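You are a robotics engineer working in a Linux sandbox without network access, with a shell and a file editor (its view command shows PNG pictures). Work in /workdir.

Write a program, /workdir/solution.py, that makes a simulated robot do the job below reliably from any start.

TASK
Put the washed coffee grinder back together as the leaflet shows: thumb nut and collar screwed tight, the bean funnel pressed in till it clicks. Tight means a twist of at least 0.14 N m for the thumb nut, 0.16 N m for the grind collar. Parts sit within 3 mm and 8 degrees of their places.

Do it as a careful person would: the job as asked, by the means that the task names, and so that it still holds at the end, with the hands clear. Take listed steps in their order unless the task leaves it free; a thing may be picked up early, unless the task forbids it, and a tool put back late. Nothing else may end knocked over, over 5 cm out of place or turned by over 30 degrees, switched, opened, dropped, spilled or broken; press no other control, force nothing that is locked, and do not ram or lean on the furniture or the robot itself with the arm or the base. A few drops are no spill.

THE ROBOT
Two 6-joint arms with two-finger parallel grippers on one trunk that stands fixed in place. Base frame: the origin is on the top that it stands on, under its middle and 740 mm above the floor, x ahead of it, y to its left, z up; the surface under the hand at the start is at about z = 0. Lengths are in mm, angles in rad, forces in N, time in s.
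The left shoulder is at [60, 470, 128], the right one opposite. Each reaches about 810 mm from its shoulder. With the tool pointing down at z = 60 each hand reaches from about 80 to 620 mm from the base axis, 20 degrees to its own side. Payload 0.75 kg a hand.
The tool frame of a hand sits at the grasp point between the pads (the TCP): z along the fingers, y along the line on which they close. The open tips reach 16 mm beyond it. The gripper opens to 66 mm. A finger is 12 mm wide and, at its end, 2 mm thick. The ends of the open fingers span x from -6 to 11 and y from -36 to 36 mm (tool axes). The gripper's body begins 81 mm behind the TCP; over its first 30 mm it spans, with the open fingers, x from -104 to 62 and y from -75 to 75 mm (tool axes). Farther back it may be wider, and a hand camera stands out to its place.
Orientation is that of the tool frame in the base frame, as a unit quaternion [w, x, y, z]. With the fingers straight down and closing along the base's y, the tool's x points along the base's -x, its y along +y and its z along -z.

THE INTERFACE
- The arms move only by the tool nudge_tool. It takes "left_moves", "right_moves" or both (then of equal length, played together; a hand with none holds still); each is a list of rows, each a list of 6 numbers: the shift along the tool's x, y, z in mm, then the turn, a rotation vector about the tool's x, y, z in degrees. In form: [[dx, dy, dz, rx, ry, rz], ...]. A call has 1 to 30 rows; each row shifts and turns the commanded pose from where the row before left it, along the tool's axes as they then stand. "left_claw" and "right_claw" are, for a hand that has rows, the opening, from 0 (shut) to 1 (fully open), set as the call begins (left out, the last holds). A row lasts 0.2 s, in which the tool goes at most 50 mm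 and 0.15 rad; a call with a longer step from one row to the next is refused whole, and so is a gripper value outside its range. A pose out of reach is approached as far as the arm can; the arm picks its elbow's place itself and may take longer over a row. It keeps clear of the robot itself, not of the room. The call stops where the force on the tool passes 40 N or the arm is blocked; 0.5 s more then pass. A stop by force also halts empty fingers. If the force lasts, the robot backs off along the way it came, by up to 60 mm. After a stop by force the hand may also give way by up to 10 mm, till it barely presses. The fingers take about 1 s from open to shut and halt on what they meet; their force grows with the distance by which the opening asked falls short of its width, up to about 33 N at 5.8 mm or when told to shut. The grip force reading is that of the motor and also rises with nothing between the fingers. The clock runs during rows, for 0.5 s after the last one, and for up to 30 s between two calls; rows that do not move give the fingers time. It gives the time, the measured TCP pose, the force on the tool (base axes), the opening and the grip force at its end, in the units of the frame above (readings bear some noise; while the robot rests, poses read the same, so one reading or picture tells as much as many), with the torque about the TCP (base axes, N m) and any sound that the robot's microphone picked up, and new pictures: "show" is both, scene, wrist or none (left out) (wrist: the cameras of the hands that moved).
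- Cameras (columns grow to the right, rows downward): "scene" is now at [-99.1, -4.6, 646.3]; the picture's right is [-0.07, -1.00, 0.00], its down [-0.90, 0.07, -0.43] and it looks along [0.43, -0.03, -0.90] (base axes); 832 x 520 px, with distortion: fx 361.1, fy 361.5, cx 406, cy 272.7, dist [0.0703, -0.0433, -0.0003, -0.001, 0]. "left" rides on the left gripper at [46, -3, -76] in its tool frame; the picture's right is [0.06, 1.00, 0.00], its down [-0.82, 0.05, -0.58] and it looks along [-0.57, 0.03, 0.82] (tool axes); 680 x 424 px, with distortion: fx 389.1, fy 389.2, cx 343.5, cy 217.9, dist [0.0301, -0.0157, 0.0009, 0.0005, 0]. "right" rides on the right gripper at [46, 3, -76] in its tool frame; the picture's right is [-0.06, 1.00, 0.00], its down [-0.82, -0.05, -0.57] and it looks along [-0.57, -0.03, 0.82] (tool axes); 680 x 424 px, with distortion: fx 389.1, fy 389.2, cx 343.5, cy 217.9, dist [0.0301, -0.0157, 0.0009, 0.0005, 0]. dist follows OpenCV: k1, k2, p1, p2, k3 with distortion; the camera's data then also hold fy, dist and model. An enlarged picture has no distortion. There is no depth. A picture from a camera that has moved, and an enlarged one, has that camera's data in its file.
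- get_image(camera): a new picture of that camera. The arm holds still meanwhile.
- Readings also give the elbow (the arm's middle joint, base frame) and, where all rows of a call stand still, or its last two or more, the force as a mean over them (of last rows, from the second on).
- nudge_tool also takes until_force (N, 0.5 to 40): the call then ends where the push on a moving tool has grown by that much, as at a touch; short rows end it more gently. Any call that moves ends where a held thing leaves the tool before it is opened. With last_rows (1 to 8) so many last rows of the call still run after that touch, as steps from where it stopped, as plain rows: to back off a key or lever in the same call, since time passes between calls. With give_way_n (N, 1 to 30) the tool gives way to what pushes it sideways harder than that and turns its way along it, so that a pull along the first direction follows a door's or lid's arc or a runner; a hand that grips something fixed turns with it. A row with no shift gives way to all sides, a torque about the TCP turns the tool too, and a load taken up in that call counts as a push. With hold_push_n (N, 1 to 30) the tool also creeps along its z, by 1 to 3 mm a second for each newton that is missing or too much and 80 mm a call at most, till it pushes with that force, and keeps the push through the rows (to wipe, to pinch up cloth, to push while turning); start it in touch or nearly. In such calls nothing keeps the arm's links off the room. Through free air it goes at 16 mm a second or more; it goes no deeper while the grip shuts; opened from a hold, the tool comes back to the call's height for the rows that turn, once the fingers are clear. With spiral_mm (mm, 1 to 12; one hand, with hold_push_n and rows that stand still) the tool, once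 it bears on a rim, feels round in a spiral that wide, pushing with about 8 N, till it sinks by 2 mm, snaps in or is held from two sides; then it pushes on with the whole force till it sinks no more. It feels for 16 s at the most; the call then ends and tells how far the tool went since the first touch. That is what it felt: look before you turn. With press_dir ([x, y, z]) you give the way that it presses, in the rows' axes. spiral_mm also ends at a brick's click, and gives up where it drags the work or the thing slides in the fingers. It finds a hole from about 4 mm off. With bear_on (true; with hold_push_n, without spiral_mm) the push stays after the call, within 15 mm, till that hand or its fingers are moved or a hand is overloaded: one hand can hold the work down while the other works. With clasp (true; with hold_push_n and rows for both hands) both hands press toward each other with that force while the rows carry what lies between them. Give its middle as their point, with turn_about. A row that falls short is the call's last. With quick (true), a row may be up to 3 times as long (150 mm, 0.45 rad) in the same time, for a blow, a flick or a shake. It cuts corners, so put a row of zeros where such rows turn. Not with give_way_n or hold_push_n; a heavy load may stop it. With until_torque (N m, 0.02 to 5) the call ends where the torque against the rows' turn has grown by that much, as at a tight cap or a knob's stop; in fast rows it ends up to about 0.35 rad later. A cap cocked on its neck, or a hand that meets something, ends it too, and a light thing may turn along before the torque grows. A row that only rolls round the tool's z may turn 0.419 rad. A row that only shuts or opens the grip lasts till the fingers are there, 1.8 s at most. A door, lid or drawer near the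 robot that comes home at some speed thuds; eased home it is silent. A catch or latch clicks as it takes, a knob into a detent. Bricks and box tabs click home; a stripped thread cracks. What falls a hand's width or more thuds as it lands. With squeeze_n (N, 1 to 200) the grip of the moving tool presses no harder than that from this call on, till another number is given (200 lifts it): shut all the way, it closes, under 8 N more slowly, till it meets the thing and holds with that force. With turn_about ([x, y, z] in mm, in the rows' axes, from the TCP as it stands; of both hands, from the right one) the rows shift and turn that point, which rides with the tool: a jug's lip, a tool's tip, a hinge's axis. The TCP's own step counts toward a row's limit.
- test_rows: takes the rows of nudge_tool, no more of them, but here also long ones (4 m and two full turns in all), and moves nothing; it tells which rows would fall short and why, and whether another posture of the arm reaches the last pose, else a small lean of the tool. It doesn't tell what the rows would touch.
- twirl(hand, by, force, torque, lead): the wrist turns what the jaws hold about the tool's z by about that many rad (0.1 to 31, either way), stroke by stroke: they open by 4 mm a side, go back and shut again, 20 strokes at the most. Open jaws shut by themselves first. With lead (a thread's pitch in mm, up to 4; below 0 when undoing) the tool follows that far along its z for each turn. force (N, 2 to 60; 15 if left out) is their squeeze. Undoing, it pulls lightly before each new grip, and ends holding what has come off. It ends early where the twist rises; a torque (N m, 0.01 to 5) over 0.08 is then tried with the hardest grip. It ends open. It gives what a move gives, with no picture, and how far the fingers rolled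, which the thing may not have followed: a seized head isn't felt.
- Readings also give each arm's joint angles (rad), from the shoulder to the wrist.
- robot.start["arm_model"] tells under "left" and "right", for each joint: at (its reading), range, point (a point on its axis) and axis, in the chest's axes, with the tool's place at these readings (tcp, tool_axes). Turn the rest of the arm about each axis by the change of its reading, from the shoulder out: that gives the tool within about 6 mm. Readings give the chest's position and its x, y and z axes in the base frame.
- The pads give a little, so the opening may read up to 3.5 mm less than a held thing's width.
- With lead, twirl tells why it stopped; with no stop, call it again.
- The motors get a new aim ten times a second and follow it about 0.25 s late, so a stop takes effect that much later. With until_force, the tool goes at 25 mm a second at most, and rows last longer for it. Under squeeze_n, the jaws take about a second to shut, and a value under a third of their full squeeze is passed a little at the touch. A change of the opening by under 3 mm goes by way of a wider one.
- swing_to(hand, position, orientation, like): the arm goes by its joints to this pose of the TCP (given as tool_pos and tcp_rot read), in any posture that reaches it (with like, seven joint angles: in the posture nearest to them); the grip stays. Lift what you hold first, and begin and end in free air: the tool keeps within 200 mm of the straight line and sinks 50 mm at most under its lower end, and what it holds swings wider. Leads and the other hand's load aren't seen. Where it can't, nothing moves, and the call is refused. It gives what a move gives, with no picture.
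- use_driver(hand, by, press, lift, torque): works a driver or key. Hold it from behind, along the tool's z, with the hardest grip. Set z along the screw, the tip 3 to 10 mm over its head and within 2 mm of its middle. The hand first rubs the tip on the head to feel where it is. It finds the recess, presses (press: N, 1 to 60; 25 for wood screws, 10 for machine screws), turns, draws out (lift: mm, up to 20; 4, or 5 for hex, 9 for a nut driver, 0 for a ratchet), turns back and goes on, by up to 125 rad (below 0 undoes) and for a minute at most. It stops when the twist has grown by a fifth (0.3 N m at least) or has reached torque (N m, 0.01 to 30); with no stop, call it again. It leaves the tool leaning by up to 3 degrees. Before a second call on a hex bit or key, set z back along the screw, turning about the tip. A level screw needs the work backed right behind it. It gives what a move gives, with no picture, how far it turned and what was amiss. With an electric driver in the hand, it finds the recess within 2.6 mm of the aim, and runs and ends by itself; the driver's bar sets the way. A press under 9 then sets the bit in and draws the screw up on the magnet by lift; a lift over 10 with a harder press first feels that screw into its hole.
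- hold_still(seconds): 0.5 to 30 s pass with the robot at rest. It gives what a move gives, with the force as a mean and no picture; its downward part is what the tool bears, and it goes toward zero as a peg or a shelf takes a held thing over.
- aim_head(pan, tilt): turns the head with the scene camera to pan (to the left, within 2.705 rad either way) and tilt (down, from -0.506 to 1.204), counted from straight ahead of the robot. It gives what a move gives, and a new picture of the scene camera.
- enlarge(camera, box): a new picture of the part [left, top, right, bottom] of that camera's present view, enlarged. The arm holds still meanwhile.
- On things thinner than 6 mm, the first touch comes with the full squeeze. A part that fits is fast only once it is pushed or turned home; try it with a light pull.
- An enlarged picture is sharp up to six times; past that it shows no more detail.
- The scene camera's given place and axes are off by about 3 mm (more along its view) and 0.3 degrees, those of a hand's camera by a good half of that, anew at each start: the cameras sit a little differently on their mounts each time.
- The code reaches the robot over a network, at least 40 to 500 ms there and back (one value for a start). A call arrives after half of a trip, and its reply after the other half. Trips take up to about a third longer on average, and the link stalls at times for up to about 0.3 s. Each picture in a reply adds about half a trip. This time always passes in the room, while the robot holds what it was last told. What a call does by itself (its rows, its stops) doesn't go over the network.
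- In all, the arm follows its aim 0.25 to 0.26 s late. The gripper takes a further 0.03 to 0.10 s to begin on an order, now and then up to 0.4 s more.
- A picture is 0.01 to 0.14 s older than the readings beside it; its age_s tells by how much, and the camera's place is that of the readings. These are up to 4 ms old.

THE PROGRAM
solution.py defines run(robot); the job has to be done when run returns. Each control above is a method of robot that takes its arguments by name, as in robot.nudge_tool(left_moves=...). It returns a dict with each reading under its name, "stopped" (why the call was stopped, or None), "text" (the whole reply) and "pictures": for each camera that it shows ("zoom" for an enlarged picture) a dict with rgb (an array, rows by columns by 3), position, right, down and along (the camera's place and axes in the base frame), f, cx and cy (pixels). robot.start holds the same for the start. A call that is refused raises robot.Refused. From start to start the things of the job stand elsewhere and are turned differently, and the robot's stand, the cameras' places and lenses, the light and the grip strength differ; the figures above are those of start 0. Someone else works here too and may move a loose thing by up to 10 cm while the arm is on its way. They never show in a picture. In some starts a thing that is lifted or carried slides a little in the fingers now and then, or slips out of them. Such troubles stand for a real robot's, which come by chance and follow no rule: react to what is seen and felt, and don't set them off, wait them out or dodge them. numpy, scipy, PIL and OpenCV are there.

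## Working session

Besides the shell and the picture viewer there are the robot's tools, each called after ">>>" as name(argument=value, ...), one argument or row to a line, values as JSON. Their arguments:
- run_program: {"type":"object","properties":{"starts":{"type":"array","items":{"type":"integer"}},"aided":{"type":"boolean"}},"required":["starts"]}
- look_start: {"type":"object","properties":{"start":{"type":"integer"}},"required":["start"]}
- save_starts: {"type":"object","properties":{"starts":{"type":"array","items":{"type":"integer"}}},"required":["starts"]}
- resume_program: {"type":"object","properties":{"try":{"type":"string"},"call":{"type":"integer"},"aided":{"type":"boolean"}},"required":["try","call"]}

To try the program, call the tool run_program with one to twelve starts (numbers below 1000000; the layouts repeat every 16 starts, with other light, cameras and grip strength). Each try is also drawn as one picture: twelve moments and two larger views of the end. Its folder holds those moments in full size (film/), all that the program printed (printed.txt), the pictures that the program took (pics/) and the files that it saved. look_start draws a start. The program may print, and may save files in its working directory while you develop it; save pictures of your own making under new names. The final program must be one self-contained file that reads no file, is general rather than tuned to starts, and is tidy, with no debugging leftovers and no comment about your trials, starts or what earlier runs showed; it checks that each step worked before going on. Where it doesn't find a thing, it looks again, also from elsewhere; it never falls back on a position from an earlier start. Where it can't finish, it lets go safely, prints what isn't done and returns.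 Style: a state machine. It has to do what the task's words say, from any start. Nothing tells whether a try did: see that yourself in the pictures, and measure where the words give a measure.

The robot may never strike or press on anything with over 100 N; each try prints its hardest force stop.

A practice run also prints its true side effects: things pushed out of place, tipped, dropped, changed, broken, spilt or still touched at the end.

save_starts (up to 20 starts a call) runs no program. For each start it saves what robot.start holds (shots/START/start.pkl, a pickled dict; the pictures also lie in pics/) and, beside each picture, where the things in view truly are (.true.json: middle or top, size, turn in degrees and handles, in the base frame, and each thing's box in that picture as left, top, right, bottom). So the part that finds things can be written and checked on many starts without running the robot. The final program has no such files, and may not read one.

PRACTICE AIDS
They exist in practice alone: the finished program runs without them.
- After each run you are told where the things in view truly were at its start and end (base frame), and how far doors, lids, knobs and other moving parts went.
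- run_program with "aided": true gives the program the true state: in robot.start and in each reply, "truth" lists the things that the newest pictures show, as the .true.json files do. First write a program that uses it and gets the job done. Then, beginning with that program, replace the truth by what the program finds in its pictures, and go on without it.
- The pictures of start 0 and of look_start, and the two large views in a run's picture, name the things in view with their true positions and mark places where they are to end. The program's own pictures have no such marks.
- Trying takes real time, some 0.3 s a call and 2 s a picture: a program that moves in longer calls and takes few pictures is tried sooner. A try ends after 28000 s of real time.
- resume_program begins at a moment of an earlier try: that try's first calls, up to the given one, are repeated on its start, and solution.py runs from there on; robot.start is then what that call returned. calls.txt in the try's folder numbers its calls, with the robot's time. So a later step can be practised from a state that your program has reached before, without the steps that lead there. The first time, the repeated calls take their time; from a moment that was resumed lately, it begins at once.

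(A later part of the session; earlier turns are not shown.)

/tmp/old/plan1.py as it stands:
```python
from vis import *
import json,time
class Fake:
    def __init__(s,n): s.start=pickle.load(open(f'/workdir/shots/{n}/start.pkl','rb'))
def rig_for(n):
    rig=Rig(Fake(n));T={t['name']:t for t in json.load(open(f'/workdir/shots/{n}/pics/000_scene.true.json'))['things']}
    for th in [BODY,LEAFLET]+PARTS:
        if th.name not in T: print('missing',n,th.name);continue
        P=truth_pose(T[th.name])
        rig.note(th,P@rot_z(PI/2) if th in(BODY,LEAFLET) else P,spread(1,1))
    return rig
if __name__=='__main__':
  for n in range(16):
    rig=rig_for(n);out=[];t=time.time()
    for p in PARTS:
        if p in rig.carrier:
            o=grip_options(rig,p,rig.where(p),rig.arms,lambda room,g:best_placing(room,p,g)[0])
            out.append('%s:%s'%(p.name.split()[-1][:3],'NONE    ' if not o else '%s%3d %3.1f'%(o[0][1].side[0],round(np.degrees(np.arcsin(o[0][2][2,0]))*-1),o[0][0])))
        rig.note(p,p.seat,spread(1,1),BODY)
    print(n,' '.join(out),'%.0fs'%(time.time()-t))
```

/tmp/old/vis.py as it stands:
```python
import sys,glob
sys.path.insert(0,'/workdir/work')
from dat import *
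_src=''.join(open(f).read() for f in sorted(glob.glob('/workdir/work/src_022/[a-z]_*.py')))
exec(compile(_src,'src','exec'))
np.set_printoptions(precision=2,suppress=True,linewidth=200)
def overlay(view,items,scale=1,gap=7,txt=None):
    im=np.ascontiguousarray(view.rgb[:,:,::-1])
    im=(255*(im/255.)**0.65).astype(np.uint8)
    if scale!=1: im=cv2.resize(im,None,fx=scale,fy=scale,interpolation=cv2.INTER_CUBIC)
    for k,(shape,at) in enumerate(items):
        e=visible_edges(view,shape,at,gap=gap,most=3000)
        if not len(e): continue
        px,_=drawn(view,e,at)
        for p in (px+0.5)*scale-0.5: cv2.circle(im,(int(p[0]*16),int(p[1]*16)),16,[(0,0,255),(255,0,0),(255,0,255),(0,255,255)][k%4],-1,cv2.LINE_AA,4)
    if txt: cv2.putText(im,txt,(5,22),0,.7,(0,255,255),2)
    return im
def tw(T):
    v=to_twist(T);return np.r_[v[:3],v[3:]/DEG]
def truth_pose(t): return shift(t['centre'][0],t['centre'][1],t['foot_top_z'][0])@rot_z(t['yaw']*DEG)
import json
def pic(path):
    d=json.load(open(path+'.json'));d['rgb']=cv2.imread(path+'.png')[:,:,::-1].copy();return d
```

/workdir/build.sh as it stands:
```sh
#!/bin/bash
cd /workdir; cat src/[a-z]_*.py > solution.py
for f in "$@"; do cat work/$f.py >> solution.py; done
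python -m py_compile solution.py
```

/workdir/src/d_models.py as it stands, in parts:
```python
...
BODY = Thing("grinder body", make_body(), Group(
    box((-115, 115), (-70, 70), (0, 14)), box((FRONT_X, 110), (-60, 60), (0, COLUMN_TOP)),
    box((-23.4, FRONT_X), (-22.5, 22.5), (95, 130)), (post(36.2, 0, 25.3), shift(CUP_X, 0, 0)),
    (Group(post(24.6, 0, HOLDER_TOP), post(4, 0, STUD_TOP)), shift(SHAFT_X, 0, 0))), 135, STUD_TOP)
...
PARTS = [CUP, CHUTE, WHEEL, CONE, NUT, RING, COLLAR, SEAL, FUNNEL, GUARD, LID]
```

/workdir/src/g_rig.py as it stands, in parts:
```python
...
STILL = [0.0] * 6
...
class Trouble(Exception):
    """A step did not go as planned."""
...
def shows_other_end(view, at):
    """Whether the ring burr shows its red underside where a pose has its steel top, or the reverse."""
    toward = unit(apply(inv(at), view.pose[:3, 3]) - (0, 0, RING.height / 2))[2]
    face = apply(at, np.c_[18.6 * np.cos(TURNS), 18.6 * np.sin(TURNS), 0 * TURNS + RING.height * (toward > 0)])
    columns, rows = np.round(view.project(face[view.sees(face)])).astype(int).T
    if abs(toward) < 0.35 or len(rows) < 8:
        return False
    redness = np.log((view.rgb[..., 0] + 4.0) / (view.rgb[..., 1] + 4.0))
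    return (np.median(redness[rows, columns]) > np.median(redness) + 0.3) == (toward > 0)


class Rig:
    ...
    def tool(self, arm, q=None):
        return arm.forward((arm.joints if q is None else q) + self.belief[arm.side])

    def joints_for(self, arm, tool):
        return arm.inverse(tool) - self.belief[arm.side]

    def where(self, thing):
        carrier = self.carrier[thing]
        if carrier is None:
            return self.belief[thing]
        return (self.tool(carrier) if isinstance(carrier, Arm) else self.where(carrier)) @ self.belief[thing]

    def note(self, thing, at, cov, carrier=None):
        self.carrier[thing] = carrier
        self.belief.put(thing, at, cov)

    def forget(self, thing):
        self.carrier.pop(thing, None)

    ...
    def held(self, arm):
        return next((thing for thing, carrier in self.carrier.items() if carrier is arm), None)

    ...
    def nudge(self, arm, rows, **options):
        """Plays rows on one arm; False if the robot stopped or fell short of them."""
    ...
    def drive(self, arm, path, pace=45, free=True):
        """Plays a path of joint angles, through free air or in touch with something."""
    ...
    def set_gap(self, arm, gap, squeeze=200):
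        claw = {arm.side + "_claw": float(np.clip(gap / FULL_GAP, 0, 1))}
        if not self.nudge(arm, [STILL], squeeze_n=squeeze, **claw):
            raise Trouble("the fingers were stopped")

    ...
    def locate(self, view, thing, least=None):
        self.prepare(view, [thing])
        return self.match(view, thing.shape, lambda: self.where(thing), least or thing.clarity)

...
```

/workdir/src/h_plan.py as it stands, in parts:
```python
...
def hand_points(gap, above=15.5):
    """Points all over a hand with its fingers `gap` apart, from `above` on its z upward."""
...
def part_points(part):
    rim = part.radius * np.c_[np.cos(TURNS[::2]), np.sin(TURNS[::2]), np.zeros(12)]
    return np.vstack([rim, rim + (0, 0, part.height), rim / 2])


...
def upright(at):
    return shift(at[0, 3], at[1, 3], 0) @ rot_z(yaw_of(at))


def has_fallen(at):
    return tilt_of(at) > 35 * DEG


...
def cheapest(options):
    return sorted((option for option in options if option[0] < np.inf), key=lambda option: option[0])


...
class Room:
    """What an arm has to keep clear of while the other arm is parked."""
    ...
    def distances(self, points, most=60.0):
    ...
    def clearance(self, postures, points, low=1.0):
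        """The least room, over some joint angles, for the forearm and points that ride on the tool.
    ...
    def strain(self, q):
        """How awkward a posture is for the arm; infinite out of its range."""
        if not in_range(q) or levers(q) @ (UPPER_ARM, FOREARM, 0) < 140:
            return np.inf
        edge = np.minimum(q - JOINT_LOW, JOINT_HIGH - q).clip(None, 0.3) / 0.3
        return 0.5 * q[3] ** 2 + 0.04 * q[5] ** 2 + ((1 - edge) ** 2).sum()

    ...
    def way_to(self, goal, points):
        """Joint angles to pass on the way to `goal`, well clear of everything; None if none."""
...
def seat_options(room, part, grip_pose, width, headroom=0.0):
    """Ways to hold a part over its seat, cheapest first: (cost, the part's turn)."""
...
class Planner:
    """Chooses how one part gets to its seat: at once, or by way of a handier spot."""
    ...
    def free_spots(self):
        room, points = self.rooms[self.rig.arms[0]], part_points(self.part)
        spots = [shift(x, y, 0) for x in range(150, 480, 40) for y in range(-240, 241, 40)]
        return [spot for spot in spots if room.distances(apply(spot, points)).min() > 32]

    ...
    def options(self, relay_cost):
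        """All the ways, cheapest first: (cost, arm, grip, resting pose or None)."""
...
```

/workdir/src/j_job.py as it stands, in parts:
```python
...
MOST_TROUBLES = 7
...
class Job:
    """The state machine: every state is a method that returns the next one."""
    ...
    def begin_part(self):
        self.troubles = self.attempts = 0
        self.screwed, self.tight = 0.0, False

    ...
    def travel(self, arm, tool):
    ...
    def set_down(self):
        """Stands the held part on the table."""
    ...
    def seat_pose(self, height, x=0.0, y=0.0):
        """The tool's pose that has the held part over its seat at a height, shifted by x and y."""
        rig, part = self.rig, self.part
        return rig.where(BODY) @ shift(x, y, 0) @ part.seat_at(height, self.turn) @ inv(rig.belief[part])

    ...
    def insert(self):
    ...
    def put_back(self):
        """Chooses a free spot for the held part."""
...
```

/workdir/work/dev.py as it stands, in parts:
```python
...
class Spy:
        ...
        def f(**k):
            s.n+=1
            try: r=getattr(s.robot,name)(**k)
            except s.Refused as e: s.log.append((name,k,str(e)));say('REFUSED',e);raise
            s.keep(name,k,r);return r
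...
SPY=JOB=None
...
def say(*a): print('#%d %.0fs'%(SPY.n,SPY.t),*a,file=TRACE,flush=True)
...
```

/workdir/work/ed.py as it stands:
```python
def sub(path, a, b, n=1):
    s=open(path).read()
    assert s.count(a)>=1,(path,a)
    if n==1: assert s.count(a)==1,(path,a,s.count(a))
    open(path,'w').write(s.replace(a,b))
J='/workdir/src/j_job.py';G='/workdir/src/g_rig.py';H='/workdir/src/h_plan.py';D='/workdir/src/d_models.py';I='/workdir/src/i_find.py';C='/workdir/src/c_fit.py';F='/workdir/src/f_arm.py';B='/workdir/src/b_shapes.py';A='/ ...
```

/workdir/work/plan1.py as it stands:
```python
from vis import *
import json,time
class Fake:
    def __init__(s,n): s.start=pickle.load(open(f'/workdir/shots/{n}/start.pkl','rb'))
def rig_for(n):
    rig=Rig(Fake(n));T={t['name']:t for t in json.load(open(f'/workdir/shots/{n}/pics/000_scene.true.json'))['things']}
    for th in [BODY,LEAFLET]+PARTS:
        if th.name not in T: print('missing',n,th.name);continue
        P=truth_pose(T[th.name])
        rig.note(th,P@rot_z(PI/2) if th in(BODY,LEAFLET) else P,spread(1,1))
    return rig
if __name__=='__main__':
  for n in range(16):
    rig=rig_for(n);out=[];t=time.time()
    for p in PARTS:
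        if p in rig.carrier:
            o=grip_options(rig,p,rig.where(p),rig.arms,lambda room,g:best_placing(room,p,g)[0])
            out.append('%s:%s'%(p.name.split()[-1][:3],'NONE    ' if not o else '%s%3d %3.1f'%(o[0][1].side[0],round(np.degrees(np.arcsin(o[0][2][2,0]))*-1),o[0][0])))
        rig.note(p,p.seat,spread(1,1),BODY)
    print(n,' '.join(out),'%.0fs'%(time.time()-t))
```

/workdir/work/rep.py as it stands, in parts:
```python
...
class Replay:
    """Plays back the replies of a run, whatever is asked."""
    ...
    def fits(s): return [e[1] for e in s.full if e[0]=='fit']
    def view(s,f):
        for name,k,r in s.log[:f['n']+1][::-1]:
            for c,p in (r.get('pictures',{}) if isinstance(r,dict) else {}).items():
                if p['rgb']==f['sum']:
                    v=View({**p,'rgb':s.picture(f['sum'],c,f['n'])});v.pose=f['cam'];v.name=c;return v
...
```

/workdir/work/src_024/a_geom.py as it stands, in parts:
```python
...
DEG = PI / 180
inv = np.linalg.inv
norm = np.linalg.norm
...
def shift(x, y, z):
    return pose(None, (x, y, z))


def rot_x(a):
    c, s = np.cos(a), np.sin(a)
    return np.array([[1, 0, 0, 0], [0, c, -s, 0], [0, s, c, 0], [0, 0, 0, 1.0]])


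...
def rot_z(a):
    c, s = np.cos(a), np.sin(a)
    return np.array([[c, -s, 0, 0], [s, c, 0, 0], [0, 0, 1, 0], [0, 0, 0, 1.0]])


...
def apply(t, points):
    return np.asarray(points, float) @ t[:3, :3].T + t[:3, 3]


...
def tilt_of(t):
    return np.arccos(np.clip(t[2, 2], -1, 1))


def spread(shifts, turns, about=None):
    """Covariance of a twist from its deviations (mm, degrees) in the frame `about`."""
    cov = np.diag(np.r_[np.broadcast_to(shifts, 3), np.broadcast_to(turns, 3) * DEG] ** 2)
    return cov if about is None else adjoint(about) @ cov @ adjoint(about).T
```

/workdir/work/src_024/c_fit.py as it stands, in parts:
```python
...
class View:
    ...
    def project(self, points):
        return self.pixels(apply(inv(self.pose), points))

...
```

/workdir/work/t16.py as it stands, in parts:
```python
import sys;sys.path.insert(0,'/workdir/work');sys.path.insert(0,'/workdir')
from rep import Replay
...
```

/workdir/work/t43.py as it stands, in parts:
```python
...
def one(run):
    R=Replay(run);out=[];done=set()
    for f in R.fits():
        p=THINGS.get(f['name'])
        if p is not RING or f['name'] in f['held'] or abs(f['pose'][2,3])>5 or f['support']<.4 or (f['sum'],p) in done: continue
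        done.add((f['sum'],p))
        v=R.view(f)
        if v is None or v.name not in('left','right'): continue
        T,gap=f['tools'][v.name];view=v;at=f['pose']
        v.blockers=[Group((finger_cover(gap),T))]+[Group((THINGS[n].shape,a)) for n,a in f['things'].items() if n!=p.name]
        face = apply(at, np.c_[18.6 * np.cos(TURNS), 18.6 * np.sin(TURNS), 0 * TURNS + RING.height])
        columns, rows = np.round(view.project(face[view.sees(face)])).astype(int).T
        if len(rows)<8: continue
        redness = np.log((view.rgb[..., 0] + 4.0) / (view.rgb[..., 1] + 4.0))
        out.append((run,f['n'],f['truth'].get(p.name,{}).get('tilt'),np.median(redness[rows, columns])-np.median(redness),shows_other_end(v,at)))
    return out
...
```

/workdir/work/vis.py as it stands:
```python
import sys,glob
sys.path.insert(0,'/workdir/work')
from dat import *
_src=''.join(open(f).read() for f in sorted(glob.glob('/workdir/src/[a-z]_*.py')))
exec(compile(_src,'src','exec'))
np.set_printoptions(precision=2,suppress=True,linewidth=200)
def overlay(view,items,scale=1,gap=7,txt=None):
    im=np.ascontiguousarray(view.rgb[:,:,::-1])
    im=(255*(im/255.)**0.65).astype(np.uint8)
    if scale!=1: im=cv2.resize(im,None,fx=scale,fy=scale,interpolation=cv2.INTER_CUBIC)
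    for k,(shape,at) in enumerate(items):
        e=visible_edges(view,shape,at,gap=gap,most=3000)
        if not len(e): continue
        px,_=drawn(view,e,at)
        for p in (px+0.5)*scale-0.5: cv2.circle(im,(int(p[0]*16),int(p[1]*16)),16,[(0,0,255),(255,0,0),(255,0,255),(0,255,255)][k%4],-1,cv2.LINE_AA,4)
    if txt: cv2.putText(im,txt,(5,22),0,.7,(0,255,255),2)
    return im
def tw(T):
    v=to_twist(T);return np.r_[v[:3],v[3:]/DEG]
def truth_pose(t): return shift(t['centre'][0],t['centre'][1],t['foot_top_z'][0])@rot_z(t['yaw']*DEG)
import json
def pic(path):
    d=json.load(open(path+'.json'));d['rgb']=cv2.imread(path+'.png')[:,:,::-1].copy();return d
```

```bash
cd /workdir && sed -i 's/np.median(redness\[rows, columns\])-np.median(redness)/np.median(redness[rows, columns])/; s/02\[24\]_/0[12][2489]_/' work/t43.py && python work/t43.py
```

```text
0 234 [-0.02 -0.    0.    0.    0.    0.01] [0.43 0.43 0.45 0.46 0.46 0.55] 3
180 5 [0.92 1.15 1.17 1.3  1.32] [0.92 1.15 1.17 1.3  1.32] 5
```

```bash
cd /workdir && sed -i 's|redness = np.log((view.rgb\[..., 0\] + 4.0) / (view.rgb\[..., 1\] + 4.0))|redness = np.log(view.rgb + 4.0) @ (1, -2, 1)|' work/t43.py && python work/t43.py
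```

```text
0 234 [-0.05 -0.05 -0.05 -0.04 -0.04 -0.04] [0.29 0.3  0.31 0.32 0.35 0.46] 3
180 5 [0.76 0.92 0.94 1.   1.03] [0.76 0.92 0.94 1.   1.03] 5
```

```bash
cd /workdir && cat >> work/t43.py <<'E'
    top=sorted(D[0],key=lambda r:-r[3])[:8];print(top)
    ims=[]
    for r in top:
        R=Replay(r[0]);f=[f for f in R.fits() if f['n']==r[1] and f['name']=='ring burr'][0];v=R.view(f);x,y=v.project(apply(f['pose'],(0,0,12))).astype(int)
        im=np.pad(v.rgb,((100,100),(100,100),(0,0)))[y+20:y+180,x+20:x+180,::-1];ims.append(cv2.resize(im,(320,320)))
    cv2.imwrite('pics/o.png',np.vstack([np.hstack(ims[:4]),np.hstack(ims[4:])]))
E
python work/t43.py
```

```text
0 234 [-0.05 -0.05 -0.05 -0.04 -0.04 -0.04] [0.29 0.3  0.31 0.32 0.35 0.46] 3
180 5 [0.76 0.92 0.94 1.   1.03] [0.76 0.92 0.94 1.   1.03] 5
[('018_start56', 204, 0, np.float64(0.45558417378118854), np.True_), ('014_start40', 151, 0, np.float64(0.35202396986185236), np.True_), ('022_start72', 174, 0, np.float64(0.3243939458784797), np.False_), ('018_start56', 172, 0, np.float64(0.3062257807316149), np.False_), ('019_start63', 132, 0, np.float64(0.3031959786271017), np.True_), ('018_start56', 132, 0, np.float64(0.292737874982854), np.False_), ('024_start88', 140, 0, np.float64(0.28104986231512274), np.False_), ('022_start72', 137, 0, np.float64(0.2798498573985131), np.False_)]
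```

View /workdir/pics/o.png

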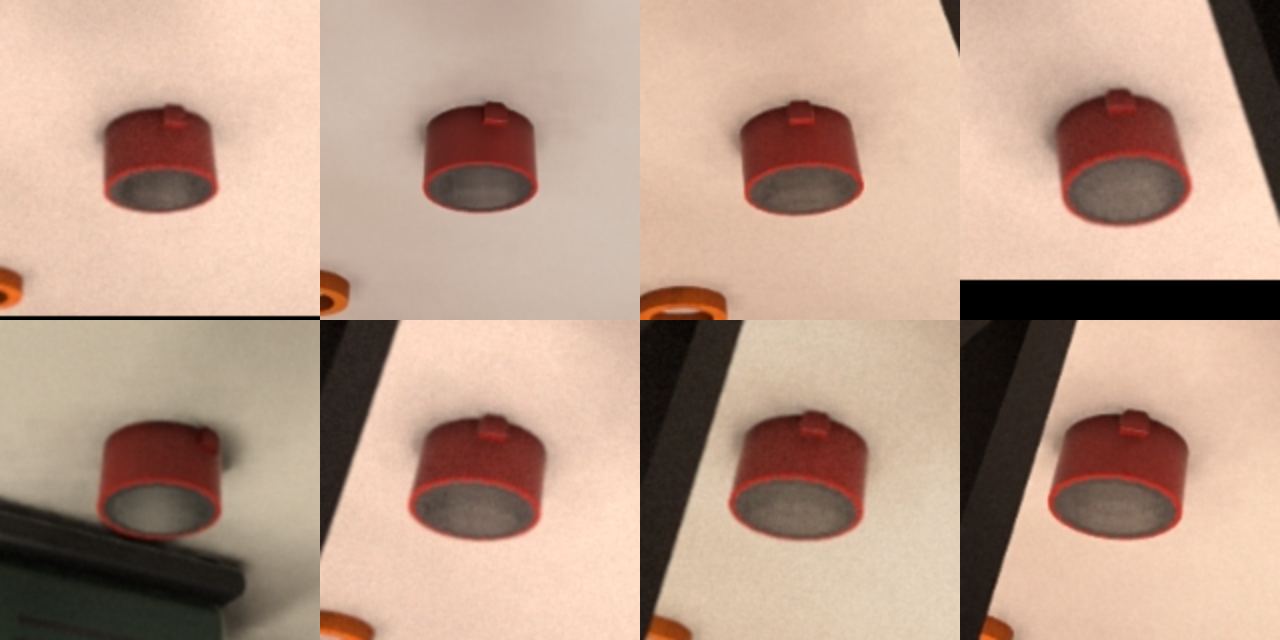

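```bash
cd /workdir && cat > /tmp/e3.py <<'E'
import sys;sys.path.insert(0,'/workdir/work')
from ed import *
sub(G,'''    if abs(toward) < 0.35 or len(rows) < 8:
        return False
    redness = np.log((view.rgb[..., 0] + 4.0) / (view.rgb[..., 1] + 4.0))
    return (np.median(redness[rows, columns]) > np.median(redness) + 0.3) == (toward > 0)
''','''    redness = np.log(view.rgb[rows, columns] + 4.0) @ (1, -2, 1)
    return abs(toward) > 0.35 and len(redness) > 8 and (np.percentile(redness, 35) > 0.48) == (toward > 0)
''')
E
python /tmp/e3.py; cat > work/drops.py <<'E'

# ---- practice: drop every part once on its way, then tumble it over
def SETUP(job):
    rng=np.random.default_rng(int(np.asarray(SPY.start['pictures']['scene']['rgb']).sum()))
    stage={}
    def truth(part):
        SPY.get_image(camera='scene');t=SPY.truth.get(part.name)
        return (t['centre'],t['foot_top_z'],'tilt',t['tilt']) if part.name in SPY.seen else 'unseen'
    def lost(j,what):
        rig,arm,part=j.rig,j.arm,j.part
        at=rig.where(part)
        rig.forget(part);rig.set_gap(arm,66);rig.nudge(arm,[STILL]*5)
        print('##',part.name,what,'from',at[:3,3],'tilt %.0f'%(tilt_of(at)/DEG),'->',truth(part),'#',SPY.n);say('## DROPPED',what)
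        j.troubles=0
        raise Trouble('dropped on purpose')
    def carry(j):
        rig,arm,part=j.rig,j.arm,j.part
        k=stage[part]=stage.get(part,0)+1
        if k>1: print('##',part.name,'held again after',j.troubles,'troubles',truth(part),'#',SPY.n)
        points=np.vstack([hand_points(round(arm.gap)),apply(rig.belief[part],part_points(part))])
        if k==1:
            j.turn=seat_options(Room(rig,arm,[part]),part,inv(rig.belief[part]),j.grip.hold.width)[0][1]
            way=Room(rig,arm).way_to(rig.joints_for(arm,j.seat_pose(part.approach,part.standoff)),points)
            qs=np.vstack([np.linspace(a,b,20) for a,b in zip([arm.joints]+way,way)])
            run=np.cumsum(norm(np.diff([rig.tool(arm,q)[:3,3] for q in qs],axis=0),axis=1))
            n=int(np.searchsorted(run,min(rng.uniform(50,200),0.8*run[-1])))
            rig.drive(arm,[q for i,q in enumerate(qs[:n]) if i%20==19]+[qs[n]],pace=20)
            lost(j,'drop')
        if k==2 and part.underhold:
            room=Room(rig,arm);spots=Planner(rig,part).free_spots();best=[]
            spots=sorted(spots,key=lambda s:-room.distances(s[None,:3,3]+(0,0,10),120)[0])[:14]
            for _ in range(6000):
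                at=spots[rng.integers(len(spots))]@shift(0,0,rng.uniform(part.height/2+12,130))@rot_z(rng.uniform(0,7))@rot_x(rng.uniform(125,178)*DEG)@rot_z(rng.uniform(0,7))@shift(0,0,-part.height/2)
                q=rig.joints_for(arm,at@inv(rig.belief[part]))
                if room.strain(q)<np.inf and room.clearance([q],points)>8: best.append((at[2,3]-tilt_of(at)/DEG*2,q))
            for _,q in cheapest(best)[:5]:
                try: j.travel(arm,rig.tool(arm,q))
                except Trouble as e: print(e);continue
                lost(j,'tumble')
            # no such pose: at least lay it over
            print('## no tumble pose')
        j.put_back();j.set_down()
        print('##',part.name,'DONE',truth(part))
        del j.todo[0];j.begin_part();Job.parked.append(part)
        return j.choose
    Job.parked=[];Job.carry=carry
    choose=Job.choose
    def choose_(j):
        if j.todo and j.troubles>=MOST_TROUBLES:
            print('##',j.part.name,'FAILED',truth(j.part),'#',SPY.n)
            if j.rig.held(j.arm): return j.finish
            del j.todo[0];j.begin_part()
        return choose(j)
    Job.choose=choose_
    Job.sight_grinder=lambda j,view:j.rig.locate(view,BODY,0.45)
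E
./build.sh dev drops; cat work/plan4.py | head -50
```

```text
from plan1 import *
for k in map(int,sys.argv[1:]):
    rig=rig_for(k);out=[]
    for p in PARTS:
        if p in rig.carrier:
            o=Planner(rig,p).options(1.2)
            out.append('NONE' if not o else '%s%d/%.1f%s'%(o[0][1].side[0],round(o[0][2].lean/DEG),o[0][0],'' if o[0][3] is None else '>'))
        else: out.append('-')
        rig.note(p,p.seat,spread(1,1),BODY)
    print(k,' '.join('%-9s'%x for x in out),flush=True)
```

```bash
cd /workdir && cat > work/plan5.py <<'E'
from plan1 import *
import time
rng=np.random.default_rng(0)
for k in map(int,sys.argv[1:]):
    rig=rig_for(k)
    for p in PARTS:
        if p in rig.carrier and p.underhold:
            at=upright(rig.where(p))@p.rests[-1];out=[];t=time.time()
            for step in range(3):
                rig.note(p,at,spread(1,1));o=Planner(rig,p).options(1.2)
                if not o: out.append('NONE');break
                c,arm,g,rest=o[0];tool=at@g.square
                out.append('%s tilt%d lean%d/%.1f'%(arm.side[0],tilt_of(at)/DEG,round(g.lean/DEG),c))
                if rest is None: break
                out.append('-> %s %d'%(rest[:2,3].round(),tilt_of(rest)/DEG))
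                at=upright(rest) if not has_fallen(rest) else rest
            print(k,p.name,' '.join(out),'%.0fs'%(time.time()-t),flush=True)
        rig.note(p,p.seat,spread(1,1),BODY)
E
(python work/plan5.py 0 3 & python work/plan5.py 4 11; wait)
```

```text
0 dosing cup l tilt180 lean38/2.4 -> [144. 170.] 90 l tilt90 lean60/3.6 -> [ 145. -113.] 15 l tilt0 lean16/0.4 7s
missing 4 leaflet
4 dosing cup r tilt180 lean38/2.3 -> [ 145. -209.] 90 r tilt90 lean54/3.6 -> [185.  41.] 10 r tilt0 lean16/0.4 8s
0 grounds chute l tilt165 lean-38/2.6 -> [ 214. -144.] 90 r tilt90 lean-40/3.1 -> [ 230. -160.] 0 r tilt0 lean8/0.3 14s
0 cone burr l tilt180 lean38/2.7 -> [147. 110.] 107 l tilt107 lean68/4.2 -> [194. 122.] 24 r tilt0 lean16/0.4 7s
0 ring burr r tilt180 lean44/2.9 -> [ 147. -109.] 90 r tilt90 lean60/3.7 -> [148. 158.] 15 r tilt0 lean24/0.5 7s
0 grind collar l tilt180 lean38/2.4 -> [176. 154.] 90 l tilt90 lean40/1.7 6s
4 grounds chute l tilt165 lean44/2.4 -> [175.  24.] 90 l tilt90 lean40/3.3 -> [470. 200.] 0 l tilt0 lean8/0.2 34s
0 bean funnel r tilt180 lean38/2.9 -> [ 348. -252.] 90 r tilt90 lean32/1.4 8s
4 cone burr l tilt180 lean-38/2.5 -> [ 149. -150.] 107 r tilt107 lean76/4.6 -> [184. -78.] 32 l tilt0 lean24/0.4 7s
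3 dosing cup r tilt180 lean38/2.5 -> [ 293. -261.] 90 r tilt90 lean48/3.0 -> [ 309. -238.] 4 r tilt0 lean16/0.4 4s
4 ring burr r tilt180 lean38/2.6 -> [ 147. -149.] 90 r tilt90 lean48/3.0 6s
4 grind collar l tilt180 lean38/2.6 -> [146. 213.] 90 l tilt90 lean-40/2.9 5s
3 grounds chute l tilt165 lean38/2.8 -> [209. 229.] 90 l tilt90 lean54/3.1 -> [187. 238.] 10 l tilt0 lean8/0.3 15s
4 bean funnel r tilt180 lean38/2.8 -> [ 189. -192.] 90 r tilt90 lean40/2.0 9s
3 cone burr l tilt180 lean38/2.0 -> [143. 232.] 107 l tilt107 lean-60/3.4 -> [153. 240.] 15 l tilt0 lean0/0.0 6s
3 ring burr NONE 1s
11 dosing cup r tilt180 lean-38/2.8 -> [200.  73.] 90 l tilt90 lean60/3.4 -> [182.  77.] 15 l tilt0 lean16/0.4 6s
3 grind collar l tilt180 lean38/2.0 -> [133. 219.] 90 l tilt90 lean40/2.1 5s
3 bean funnel l tilt180 lean38/2.5 -> [154. 183.] 90 l tilt90 lean32/1.2 5s
11 grounds chute l tilt165 lean38/2.5 -> [211.  87.] 90 r tilt90 lean-60/3.1 -> [ 149. -234.] 15 r tilt0 lean8/0.2 22s
11 cone burr l tilt180 lean-38/2.2 -> [ 149. -190.] 107 r tilt107 lean68/4.0 -> [ 146. -238.] 24 r tilt0 lean8/0.0 7s
11 ring burr l tilt180 lean-38/2.5 -> [241.  85.] 90 l tilt90 lean-40/2.7 -> [190.  80.] 0 r tilt0 lean8/0.1 7s
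11 grind collar r tilt180 lean38/1.9 -> [ 177. -236.] 90 r tilt90 lean40/1.6 6s
11 bean funnel r tilt180 lean38/2.2 -> [ 190. -234.] 90 r tilt90 lean16/0.7 5s
```

>>> run_program(
  starts=[97,98,100,107],
  aided=true,
)

```text
start 97: the program ran to its end; ended at 817 s after 418 calls; force stops 0; side effects: grinder collar is still touched; picture: runs/025_start97/film.png
truly, at the start (base frame, mm): dosing cup middle [197.0, -231.0, 31.0], turned -138.0 degrees; sweeper wheel middle [252.0, 242.0, 5.0], turned 5.0 degrees; cone burr middle [197.0, -142.0, 11.0], turned 29.0 degrees; ring burr middle [242.0, 426.0, 12.0], turned 109.0 degrees; silicone seal middle [256.0, 344.0, 5.0], turned -96.0 degrees; finger guard middle [508.0, -133.0, 28.0], turned 86.0 degrees; funnel lid middle [490.0, -345.0, 16.0], turned 101.0 degrees; thumb nut middle [338.0, 321.0, 7.0], turned 106.0 degrees; grind collar middle [412.0, 170.0, 27.0], turned -9.0 degrees; bean funnel middle [343.0, -158.0, 40.0], turned 115.0 degrees; grinder body middle [325.0, 40.0, 99.0], turned -90.0 degrees; leaflet middle [588.0, 320.0, 133.0], turned -89.0 degrees
truly, at the end (base frame, mm): dosing cup middle [150.0, 163.0, 31.0], turned -76.0 degrees; grounds chute middle [342.0, 296.0, 22.0], turned 47.0 degrees; sweeper wheel middle [154.0, -82.0, 5.0], turned 70.0 degrees; cone burr middle [151.0, 1.0, 11.0], turned -48.0 degrees; ring burr middle [190.0, 241.0, 12.0], turned 31.0 degrees; silicone seal middle [256.0, 344.0, 5.0], turned -96.0 degrees; finger guard middle [508.0, -133.0, 28.0], turned 86.0 degrees; funnel lid middle [490.0, -345.0, 16.0], turned 101.0 degrees; thumb nut middle [271.0, 201.0, 7.0], turned 17.0 degrees; grind collar middle [245.0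, 262.0, 60.0], turned 72.0 degrees; bean funnel middle [343.0, -158.0, 40.0], turned 115.0 degrees; grinder body middle [325.0, 40.0, 99.0], turned -90.0 degrees; leaflet middle [588.0, 320.0, 133.0], turned -89.0 degrees
, 'tilt', 0) # 59
## no tumble pose
## dosing cup DONE ([150.0, 163.0, 31.0], [0.0, 62.0], 'tilt', 0)
## grounds chute drop from [210.7 -38.2  90.1] tilt 0 -> ([239.0, -53.0, 15.0], [-6.0, 36.0], 'tilt', 90) # 112
Trouble: dropped on purpose
## grounds chute held again after 1 troubles ([145.0, -85.0, 52.0], [28.0, 75.0], 'tilt', 5) # 158
## no tumble pose
## grounds chute DONE ([348.0, 241.0, 22.0], [0.0, 44.0], 'tilt', 0)
## sweeper wheel drop from [298.8 182.5 203.7] tilt 13 -> ([311.0, 179.0, 5.0], [0.0, 9.0], 'tilt', 0) # 181
Trouble: dropped on purpose
## sweeper wheel held again after 1 troubles ([310.0, 181.0, 35.0], [30.0, 40.0], 'tilt', 0) # 202
## sweeper wheel DONE ([154.0, -82.0, 5.0], [0.0, 9.0], 'tilt', 0)
## cone burr drop from [ 226.1 -105.4  114.5] tilt 1 -> ([220.0, -93.0, 11.0], [0.0, 22.0], 'tilt', 0) # 230
Trouble: dropped on purpose
## cone burr held again after 1 troubles ([219.0, -91.0, 39.0], [28.0, 50.0], 'tilt', 0) # 258
## no tumble pose
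## cone burr DONE ([151.0, 1.0, 11.0], [0.0, 22.0], 'tilt', 0)
## thumb nut drop from [357.3 330.1 128.6] tilt 6 -> ([385.0, 326.0, 12.0], [-5.0, 28.0], 'tilt', 90) # 282
Trouble: dropped on purpose
## thumb nut held again after 1 troubles ([233.0, 244.0, 36.0], [29.0, 44.0], 'tilt', 0) # 325
## thumb nut DONE ([271.0, 201.0, 7.0], [0.0, 14.0], 'tilt', 0)
## ring burr drop from [302.5 372.5 107.7] tilt 1 -> ([306.0, 382.0, 12.0], [0.0, 23.0], 'tilt', 0) # 349
Trouble: dropped on purpose
## ring burr held again after 1 troubles ([306.0, 383.0, 41.0], [30.0, 53.0], 'tilt', 0) # 371
## no tumble pose
## ring burr DONE ([192.0, 241.0, 12.0], [0.0, 23.0], 'tilt', 0)
## grind collar drop from [368.5 179.2 123.7] tilt 2 -> ([246.0, 263.0, 30.0], [-7.0, 66.0], 'tilt', 90) # 397
Trouble: dropped on purpose
## grind collar held again after 1 troubles ([245.0, 262.0, 60.0], [23.0, 97.0], 'tilt', 90) # 418
## no tumble pose
Trouble: there is no room to put the grind collar down
Trouble: there is no room to put the grind collar down
Trouble: there is no room to put the grind collar down
Trouble: there is no room to put the grind collar down
Trouble: there is no room to put the grind collar down
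Trouble: there is no room to put the grind collar down
Trouble: there is no room to put the grind collar down
Trouble: there is no room to put the grind collar down
Trouble: there is no room to put the grind collar down
Not done: grind collar, silicone seal, bean funnel, finger guard, funnel lid
time 816.3 calls 418

start 98: the program ran to its end; ended at 2105 s after 766 calls; force stops 0; side effects: grinder hopper is still touched; picture: runs/025_start98/film.png
truly, at the start (base frame, mm): dosing cup middle [124.0, -65.0, 31.0], turned -116.0 degrees; grounds chute middle [207.0, 467.0, 22.0], turned -85.0 degrees; sweeper wheel middle [51.0, 272.0, 5.0], turned 123.0 degrees; cone burr middle [425.0, 254.0, 11.0], turned -65.0 degrees; ring burr middle [316.0, 248.0, 12.0], turned -150.0 degrees; silicone seal middle [411.0, 386.0, 5.0], turned 34.0 degrees; finger guard middle [241.0, -254.0, 28.0], turned 114.0 degrees; funnel lid middle [470.0, -316.0, 16.0], turned 82.0 degrees; thumb nut middle [148.0, 205.0, 7.0], turned -111.0 degrees; grind collar middle [151.0, 79.0, 27.0], turned 165.0 degrees; bean funnel middle [378.0, -82.0, 40.0], turned 160.0 degrees; grinder body middle [325.0, 90.0, 99.0], turned -90.0 degrees; leaflet middle [573.0, 402.0, 133.0], turned -86.0 degrees
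truly, at the end (base frame, mm): dosing cup middle [227.0, 36.0, 47.0], turned -66.0 degrees; grounds chute middle [284.0, -68.0, 15.0], turned -160.0 degrees; sweeper wheel middle [152.0, -41.0, 5.0], turned -126.0 degrees; cone burr middle [192.0, -121.0, 11.0], turned 42.0 degrees; ring burr middle [272.0, 238.0, 12.0], turned 42.0 degrees; silicone seal middle [154.0, 161.0, 5.0], turned -23.0 degrees; finger guard middle [241.0, -254.0, 28.0], turned 114.0 degrees; funnel lid middle [470.0, -316.0, 16.0], turned 82.0 degrees; thumb nut middle [194.0, 239.0, 7.0], turned -3.0 degrees; grind collar middle [396.0, 239.0, 27.0], turned -13.0 degrees; bean funnel middle [345.0, -239.0, 43.0], turned 77.0 degrees; grinder body middle [325.0, 90.0, 99.0], turned -90.0 degrees; leaflet middle [573.0, 402.0, 133.0], turned -86.0 degrees
 cone burr drop from [424.2 273.   78.7] tilt 2 -> ([405.0, 280.0, 13.0], [-9.0, 36.0], 'tilt', 107) # 356
Trouble: dropped on purpose
Trouble: a part slipped out of the fingers
## cone burr held again after 2 troubles ([185.0, -112.0, 40.0], [29.0, 51.0], 'tilt', 0) # 426
## no tumble pose
## cone burr DONE ([192.0, -121.0, 11.0], [0.0, 22.0], 'tilt', 0)
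## thumb nut drop from [180.2 157.6  95.4] tilt 0 -> ([185.0, 159.0, 7.0], [0.0, 14.0], 'tilt', 0) # 449
Trouble: dropped on purpose
## thumb nut held again after 1 troubles ([185.0, 158.0, 37.0], [30.0, 44.0], 'tilt', 0) # 471
## thumb nut DONE ([194.0, 239.0, 7.0], [0.0, 14.0], 'tilt', 0)
## ring burr drop from [253.1 286.   40.9] tilt 9 -> ([260.0, 287.0, 22.0], [-6.0, 50.0], 'tilt', 90) # 493
Trouble: dropped on purpose
Trouble: the ring burr does not stand where it was put
## ring burr held again after 2 troubles ([351.0, 235.0, 41.0], [29.0, 53.0], 'tilt', 0) # 541
## no tumble pose
## ring burr DONE ([272.0, 238.0, 12.0], [0.0, 23.0], 'tilt', 0)
## grind collar drop from [213.8  60.2 149.7] tilt 3 -> ([92.0, 2.0, 30.0], [-10.0, 70.0], 'tilt', 90) # 564
Trouble: dropped on purpose
## grind collar held again after 1 troubles ([403.0, 253.0, 57.0], [30.0, 84.0], 'tilt', 0) # 607
## no tumble pose
## grind collar DONE ([396.0, 239.0, 27.0], [0.0, 54.0], 'tilt', 0)
## silicone seal drop from [424.  330.9  85.7] tilt 3 -> ([424.0, 320.0, 5.0], [0.0, 9.0], 'tilt', 0) # 630
Trouble: dropped on purpose
## silicone seal held again after 1 troubles ([425.0, 321.0, 34.0], [29.0, 38.0], 'tilt', 0) # 651
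## silicone seal DONE ([154.0, 161.0, 5.0], [0.0, 9.0], 'tilt', 0)
## bean funnel drop from [433.  -41.4 163.9] tilt 12 -> ([409.0, -88.0, 42.0], [-39.0, 123.0], 'tilt', 59) # 679
Trouble: dropped on purpose
Trouble: the bean funnel does not lie right in the hand
Trouble: the bean funnel does not lie right in the hand
## bean funnel held again after 3 troubles ([384.0, -156.0, 70.0], [26.0, 113.0], 'tilt', 3) # 753
## bean funnel tumble from [ 349.8 -169.8  137.6] tilt 125 -> ([345.0, -239.0, 43.0], [-42.0, 128.0], 'tilt', 54) # 757
Trouble: dropped on purpose
Trouble: a pose is out of reach
Trouble: a pose is out of reach
Trouble: a pose is out of reach
Trouble: a pose is out of reach
Trouble: a pose is out of reach
Trouble: a pose is out of reach
Trouble: a pose is out of reach
Trouble: a pose is out of reach
Trouble: a pose is out of reach
Not done: bean funnel, finger guard, funnel lid
time 2104.8 calls 766

start 100: the program ran to its end; ended at 2153 s after 977 calls; force stops 0; side effects: grinder ring was dropped, not set down; grinder nut was dropped, not set down; grinder hopper was dropped, not set down; grinder cone was dropped, not set down; picture: runs/025_start100/film.png
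truly, at the start (base frame, mm): dosing cup middle [454.0, -151.0, 31.0], turned 12.0 degrees; grounds chute middle [459.0, 175.0, 22.0], turned 152.0 degrees; sweeper wheel middle [495.0, 292.0, 5.0], turned -60.0 degrees; cone burr middle [175.0, 322.0, 11.0], turned -142.0 degrees; ring burr middle [213.0, 128.0, 12.0], turned 21.0 degrees; silicone seal middle [275.0, 384.0, 5.0], turned -28.0 degrees; finger guard middle [248.0, -295.0, 28.0], turned -84.0 degrees; funnel lid middle [366.0, -338.0, 16.0], turned -2.0 degrees; thumb nut middle [144.0, 219.0, 7.0], turned 26.0 degrees; grind collar middle [346.0, 279.0, 27.0], turned 100.0 degrees; bean funnel middle [327.0, -127.0, 40.0], turned -26.0 degrees; grinder body middle [375.0, 40.0, 99.0], turned -90.0 degrees
truly, at the end (base frame, mm): dosing cup middle [152.0, -79.0, 31.0], turned -65.0 degrees; grounds chute middle [231.0, 240.0, 22.0], turned -140.0 degrees; sweeper wheel middle [189.0, -1.0, 5.0], turned -120.0 degrees; cone burr middle [471.0, 200.0, 11.0], turned 101.0 degrees; ring burr middle [192.0, 80.0, 12.0], turned 123.0 degrees; silicone seal middle [152.0, 158.0, 5.0], turned -5.0 degrees; finger guard middle [145.0, -166.0, 17.0], turned 89.0 degrees; funnel lid middle [366.0, -338.0, 16.0], turned -2.0 degrees; thumb nut middle [214.0, 134.0, 7.0], turned 48.0 degrees; grind collar middle [391.0, 198.0, 27.0], turned 168.0 degrees; bean funnel middle [268.0, -122.0, 40.0], turned -34.0 degrees
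 purpose
Trouble: the thumb nut is not to be found
Trouble: the thumb nut is not to be found
Trouble: the thumb nut is not to be found
Trouble: the thumb nut is not to be found
Trouble: the thumb nut is not to be found
Trouble: the thumb nut is not to be found
## thumb nut FAILED ([221.0, 114.0, 30.0], [23.0, 37.0], 'tilt', 0) # 557
## ring burr drop from [284.9  60.9 177.5] tilt 12 -> ([196.0, 102.0, 22.0], [-11.0, 55.0], 'tilt', 90) # 582
Trouble: dropped on purpose
## ring burr held again after 1 troubles ([191.0, 160.0, 42.0], [30.0, 53.0], 'tilt', 0) # 667
## no tumble pose
## ring burr DONE ([192.0, 80.0, 12.0], [0.0, 23.0], 'tilt', 0)
## grind collar drop from [373.2 229.1  96.8] tilt 1 -> ([477.0, 316.0, 27.0], [0.0, 54.0], 'tilt', 180) # 695
Trouble: dropped on purpose
## grind collar held again after 1 troubles ([476.0, 315.0, 55.0], [28.0, 82.0], 'tilt', 180) # 716
## no tumble pose
## grind collar DONE ([391.0, 198.0, 27.0], [0.0, 54.0], 'tilt', 180)
## silicone seal drop from [344.1 278.3 137.8] tilt 11 -> ([349.0, 270.0, 5.0], [0.0, 9.0], 'tilt', 0) # 740
Trouble: dropped on purpose
## silicone seal held again after 1 troubles ([348.0, 275.0, 34.0], [29.0, 39.0], 'tilt', 1) # 763
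## silicone seal DONE ([152.0, 158.0, 5.0], [0.0, 9.0], 'tilt', 0)
## bean funnel drop from [347.1 -99.7 175.7] tilt 8 -> ([336.0, -103.0, 40.0], [0.0, 80.0], 'tilt', 0) # 792
Trouble: dropped on purpose
## bean funnel held again after 1 troubles ([338.0, -104.0, 68.0], [25.0, 110.0], 'tilt', 2) # 818
## no tumble pose
## bean funnel DONE ([268.0, -122.0, 40.0], [0.0, 80.0], 'tilt', 0)
## finger guard drop from [ 161.  -203.7  167.2] tilt 10 -> ([145.0, -166.0, 17.0], [-22.0, 57.0], 'tilt', 115) # 870
Trouble: dropped on purpose
Trouble: no hand can take the finger guard
Trouble: no hand can take the finger guard
Trouble: no hand can take the finger guard
Trouble: no hand can take the finger guard
Trouble: no hand can take the finger guard
Trouble: no hand can take the finger guard
## finger guard FAILED ([145.0, -166.0, 17.0], [-22.0, 57.0], 'tilt', 115) # 924
Trouble: no hand can take the funnel lid
Trouble: no hand can take the funnel lid
Trouble: no hand can take the funnel lid
Trouble: no hand can take the funnel lid
Trouble: no hand can take the funnel lid
Trouble: no hand can take the funnel lid
Trouble: no hand can take the funnel lid
## funnel lid FAILED ([366.0, -338.0, 16.0], [0.0, 31.0], 'tilt', 0) # 977
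The grinder is put together.
time 2142.9 calls 977

start 107: the program ran to its end; ended at 3574 s after 877 calls; force stops 0; side effects: grinder lid is still touched; picture: runs/025_start107/film.png
truly, at the start (base frame, mm): dosing cup middle [182.0, -301.0, 31.0], turned -69.0 degrees; grounds chute middle [347.0, 143.0, 22.0], turned -102.0 degrees; sweeper wheel middle [393.0, 76.0, 5.0], turned 109.0 degrees; cone burr middle [140.0, 340.0, 11.0], turned -36.0 degrees; ring burr middle [371.0, 350.0, 12.0], turned 76.0 degrees; silicone seal middle [288.0, 210.0, 5.0], turned 5.0 degrees; finger guard middle [220.0, -398.0, 28.0], turned 42.0 degrees; funnel lid middle [399.0, -406.0, 16.0], turned 117.0 degrees; thumb nut middle [20.0, 141.0, 7.0], turned 2.0 degrees; grind collar middle [189.0, 193.0, 27.0], turned 99.0 degrees; bean funnel middle [465.0, -225.0, 40.0], turned -85.0 degrees; grinder body middle [275.0, -60.0, 99.0], turned -90.0 degrees; leaflet middle [549.0, 240.0, 133.0], turned -90.0 degrees
truly, at the end (base frame, mm): dosing cup middle [129.0, -338.0, 29.0], turned -30.0 degrees; grounds chute middle [231.0, -238.0, 22.0], turned -36.0 degrees; sweeper wheel middle [150.0, -199.0, 5.0], turned 157.0 degrees; cone burr middle [190.0, 81.0, 11.0], turned -89.0 degrees; ring burr middle [390.0, 80.0, 12.0], turned -125.0 degrees; silicone seal middle [271.0, 82.0, 5.0], turned 46.0 degrees; finger guard middle [469.0, -198.0, 28.0], turned 55.0 degrees; funnel lid middle [416.0, -280.0, 44.0], turned 130.0 degrees; thumb nut middle [309.0, -239.0, 7.0], turned 35.0 degrees; grind collar middle [151.0, 163.0, 27.0], turned 74.0 degrees; bean funnel middle [532.0, -225.0, 42.0], turned -76.0 degrees; grinder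 body middle [275.0, -60.0, 99.0], turned -90.0 degrees; leaflet middle [549.0, 240.0, 133.0], turned -90.0 degrees
ring burr drop from [380.7 225.8 106.5] tilt 16 -> ([366.0, 132.0, 12.0], [0.0, 23.0], 'tilt', 0) # 397
Trouble: dropped on purpose
## ring burr held again after 1 troubles ([366.0, 132.0, 41.0], [29.0, 52.0], 'tilt', 0) # 420
## no tumble pose
## ring burr DONE ([390.0, 80.0, 12.0], [0.0, 23.0], 'tilt', 0)
## grind collar drop from [215.  146.2 114.4] tilt 0 -> ([212.0, 148.0, 27.0], [0.0, 54.0], 'tilt', 0) # 448
Trouble: dropped on purpose
## grind collar held again after 1 troubles ([211.0, 147.0, 55.0], [28.0, 82.0], 'tilt', 0) # 472
## no tumble pose
## grind collar DONE ([151.0, 163.0, 27.0], [0.0, 54.0], 'tilt', 0)
## silicone seal drop from [298.5 133.3 130. ] tilt 15 -> ([320.0, 129.0, 5.0], [0.0, 9.0], 'tilt', 0) # 495
Trouble: dropped on purpose
## silicone seal held again after 1 troubles ([319.0, 129.0, 36.0], [30.0, 41.0], 'tilt', 1) # 516
## silicone seal DONE ([271.0, 82.0, 5.0], [0.0, 9.0], 'tilt', 0)
## bean funnel drop from [ 487.4 -182.6  104.9] tilt 8 -> ([533.0, -185.0, 42.0], [-28.0, 111.0], 'tilt', 59) # 541
Trouble: dropped on purpose
Trouble: the bean funnel is not to be found
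Trouble: the bean funnel is not to be found
Trouble: the fingers did not close on the bean funnel
Trouble: the bean funnel is not to be found
Trouble: the bean funnel is not to be found
Trouble: the bean funnel is not to be found
## bean funnel FAILED ([526.0, -213.0, 41.0], [-47.0, 129.0], 'tilt', 58) # 765
## finger guard drop from [ 332.  -322.9  126.3] tilt 11 -> ([331.0, -304.0, 17.0], [-30.0, 64.0], 'tilt', 115) # 791
Trouble: dropped on purpose
## finger guard held again after 1 troubles ([434.0, -206.0, 56.0], [29.0, 84.0], 'tilt', 0) # 830
## finger guard DONE ([469.0, -198.0, 28.0], [0.0, 55.0], 'tilt', 0)
## funnel lid drop from [ 413.4 -275.3  157.5] tilt 2 -> ([416.0, -279.0, 16.0], [0.0, 31.0], 'tilt', 0) # 853
Trouble: dropped on purpose
## funnel lid held again after 1 troubles ([416.0, -280.0, 44.0], [28.0, 59.0], 'tilt', 0) # 877
Trouble: there is no room to put the funnel lid down
Trouble: there is no room to put the funnel lid down
Trouble: there is no room to put the funnel lid down
Trouble: there is no room to put the funnel lid down
Trouble: there is no room to put the funnel lid down
Trouble: there is no room to put the funnel lid down
Trouble: there is no room to put the funnel lid down
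Trouble: there is no room to put the funnel lid down
Trouble: there is no room to put the funnel lid down
Not done: funnel lid
time 3573.8 calls 877
```

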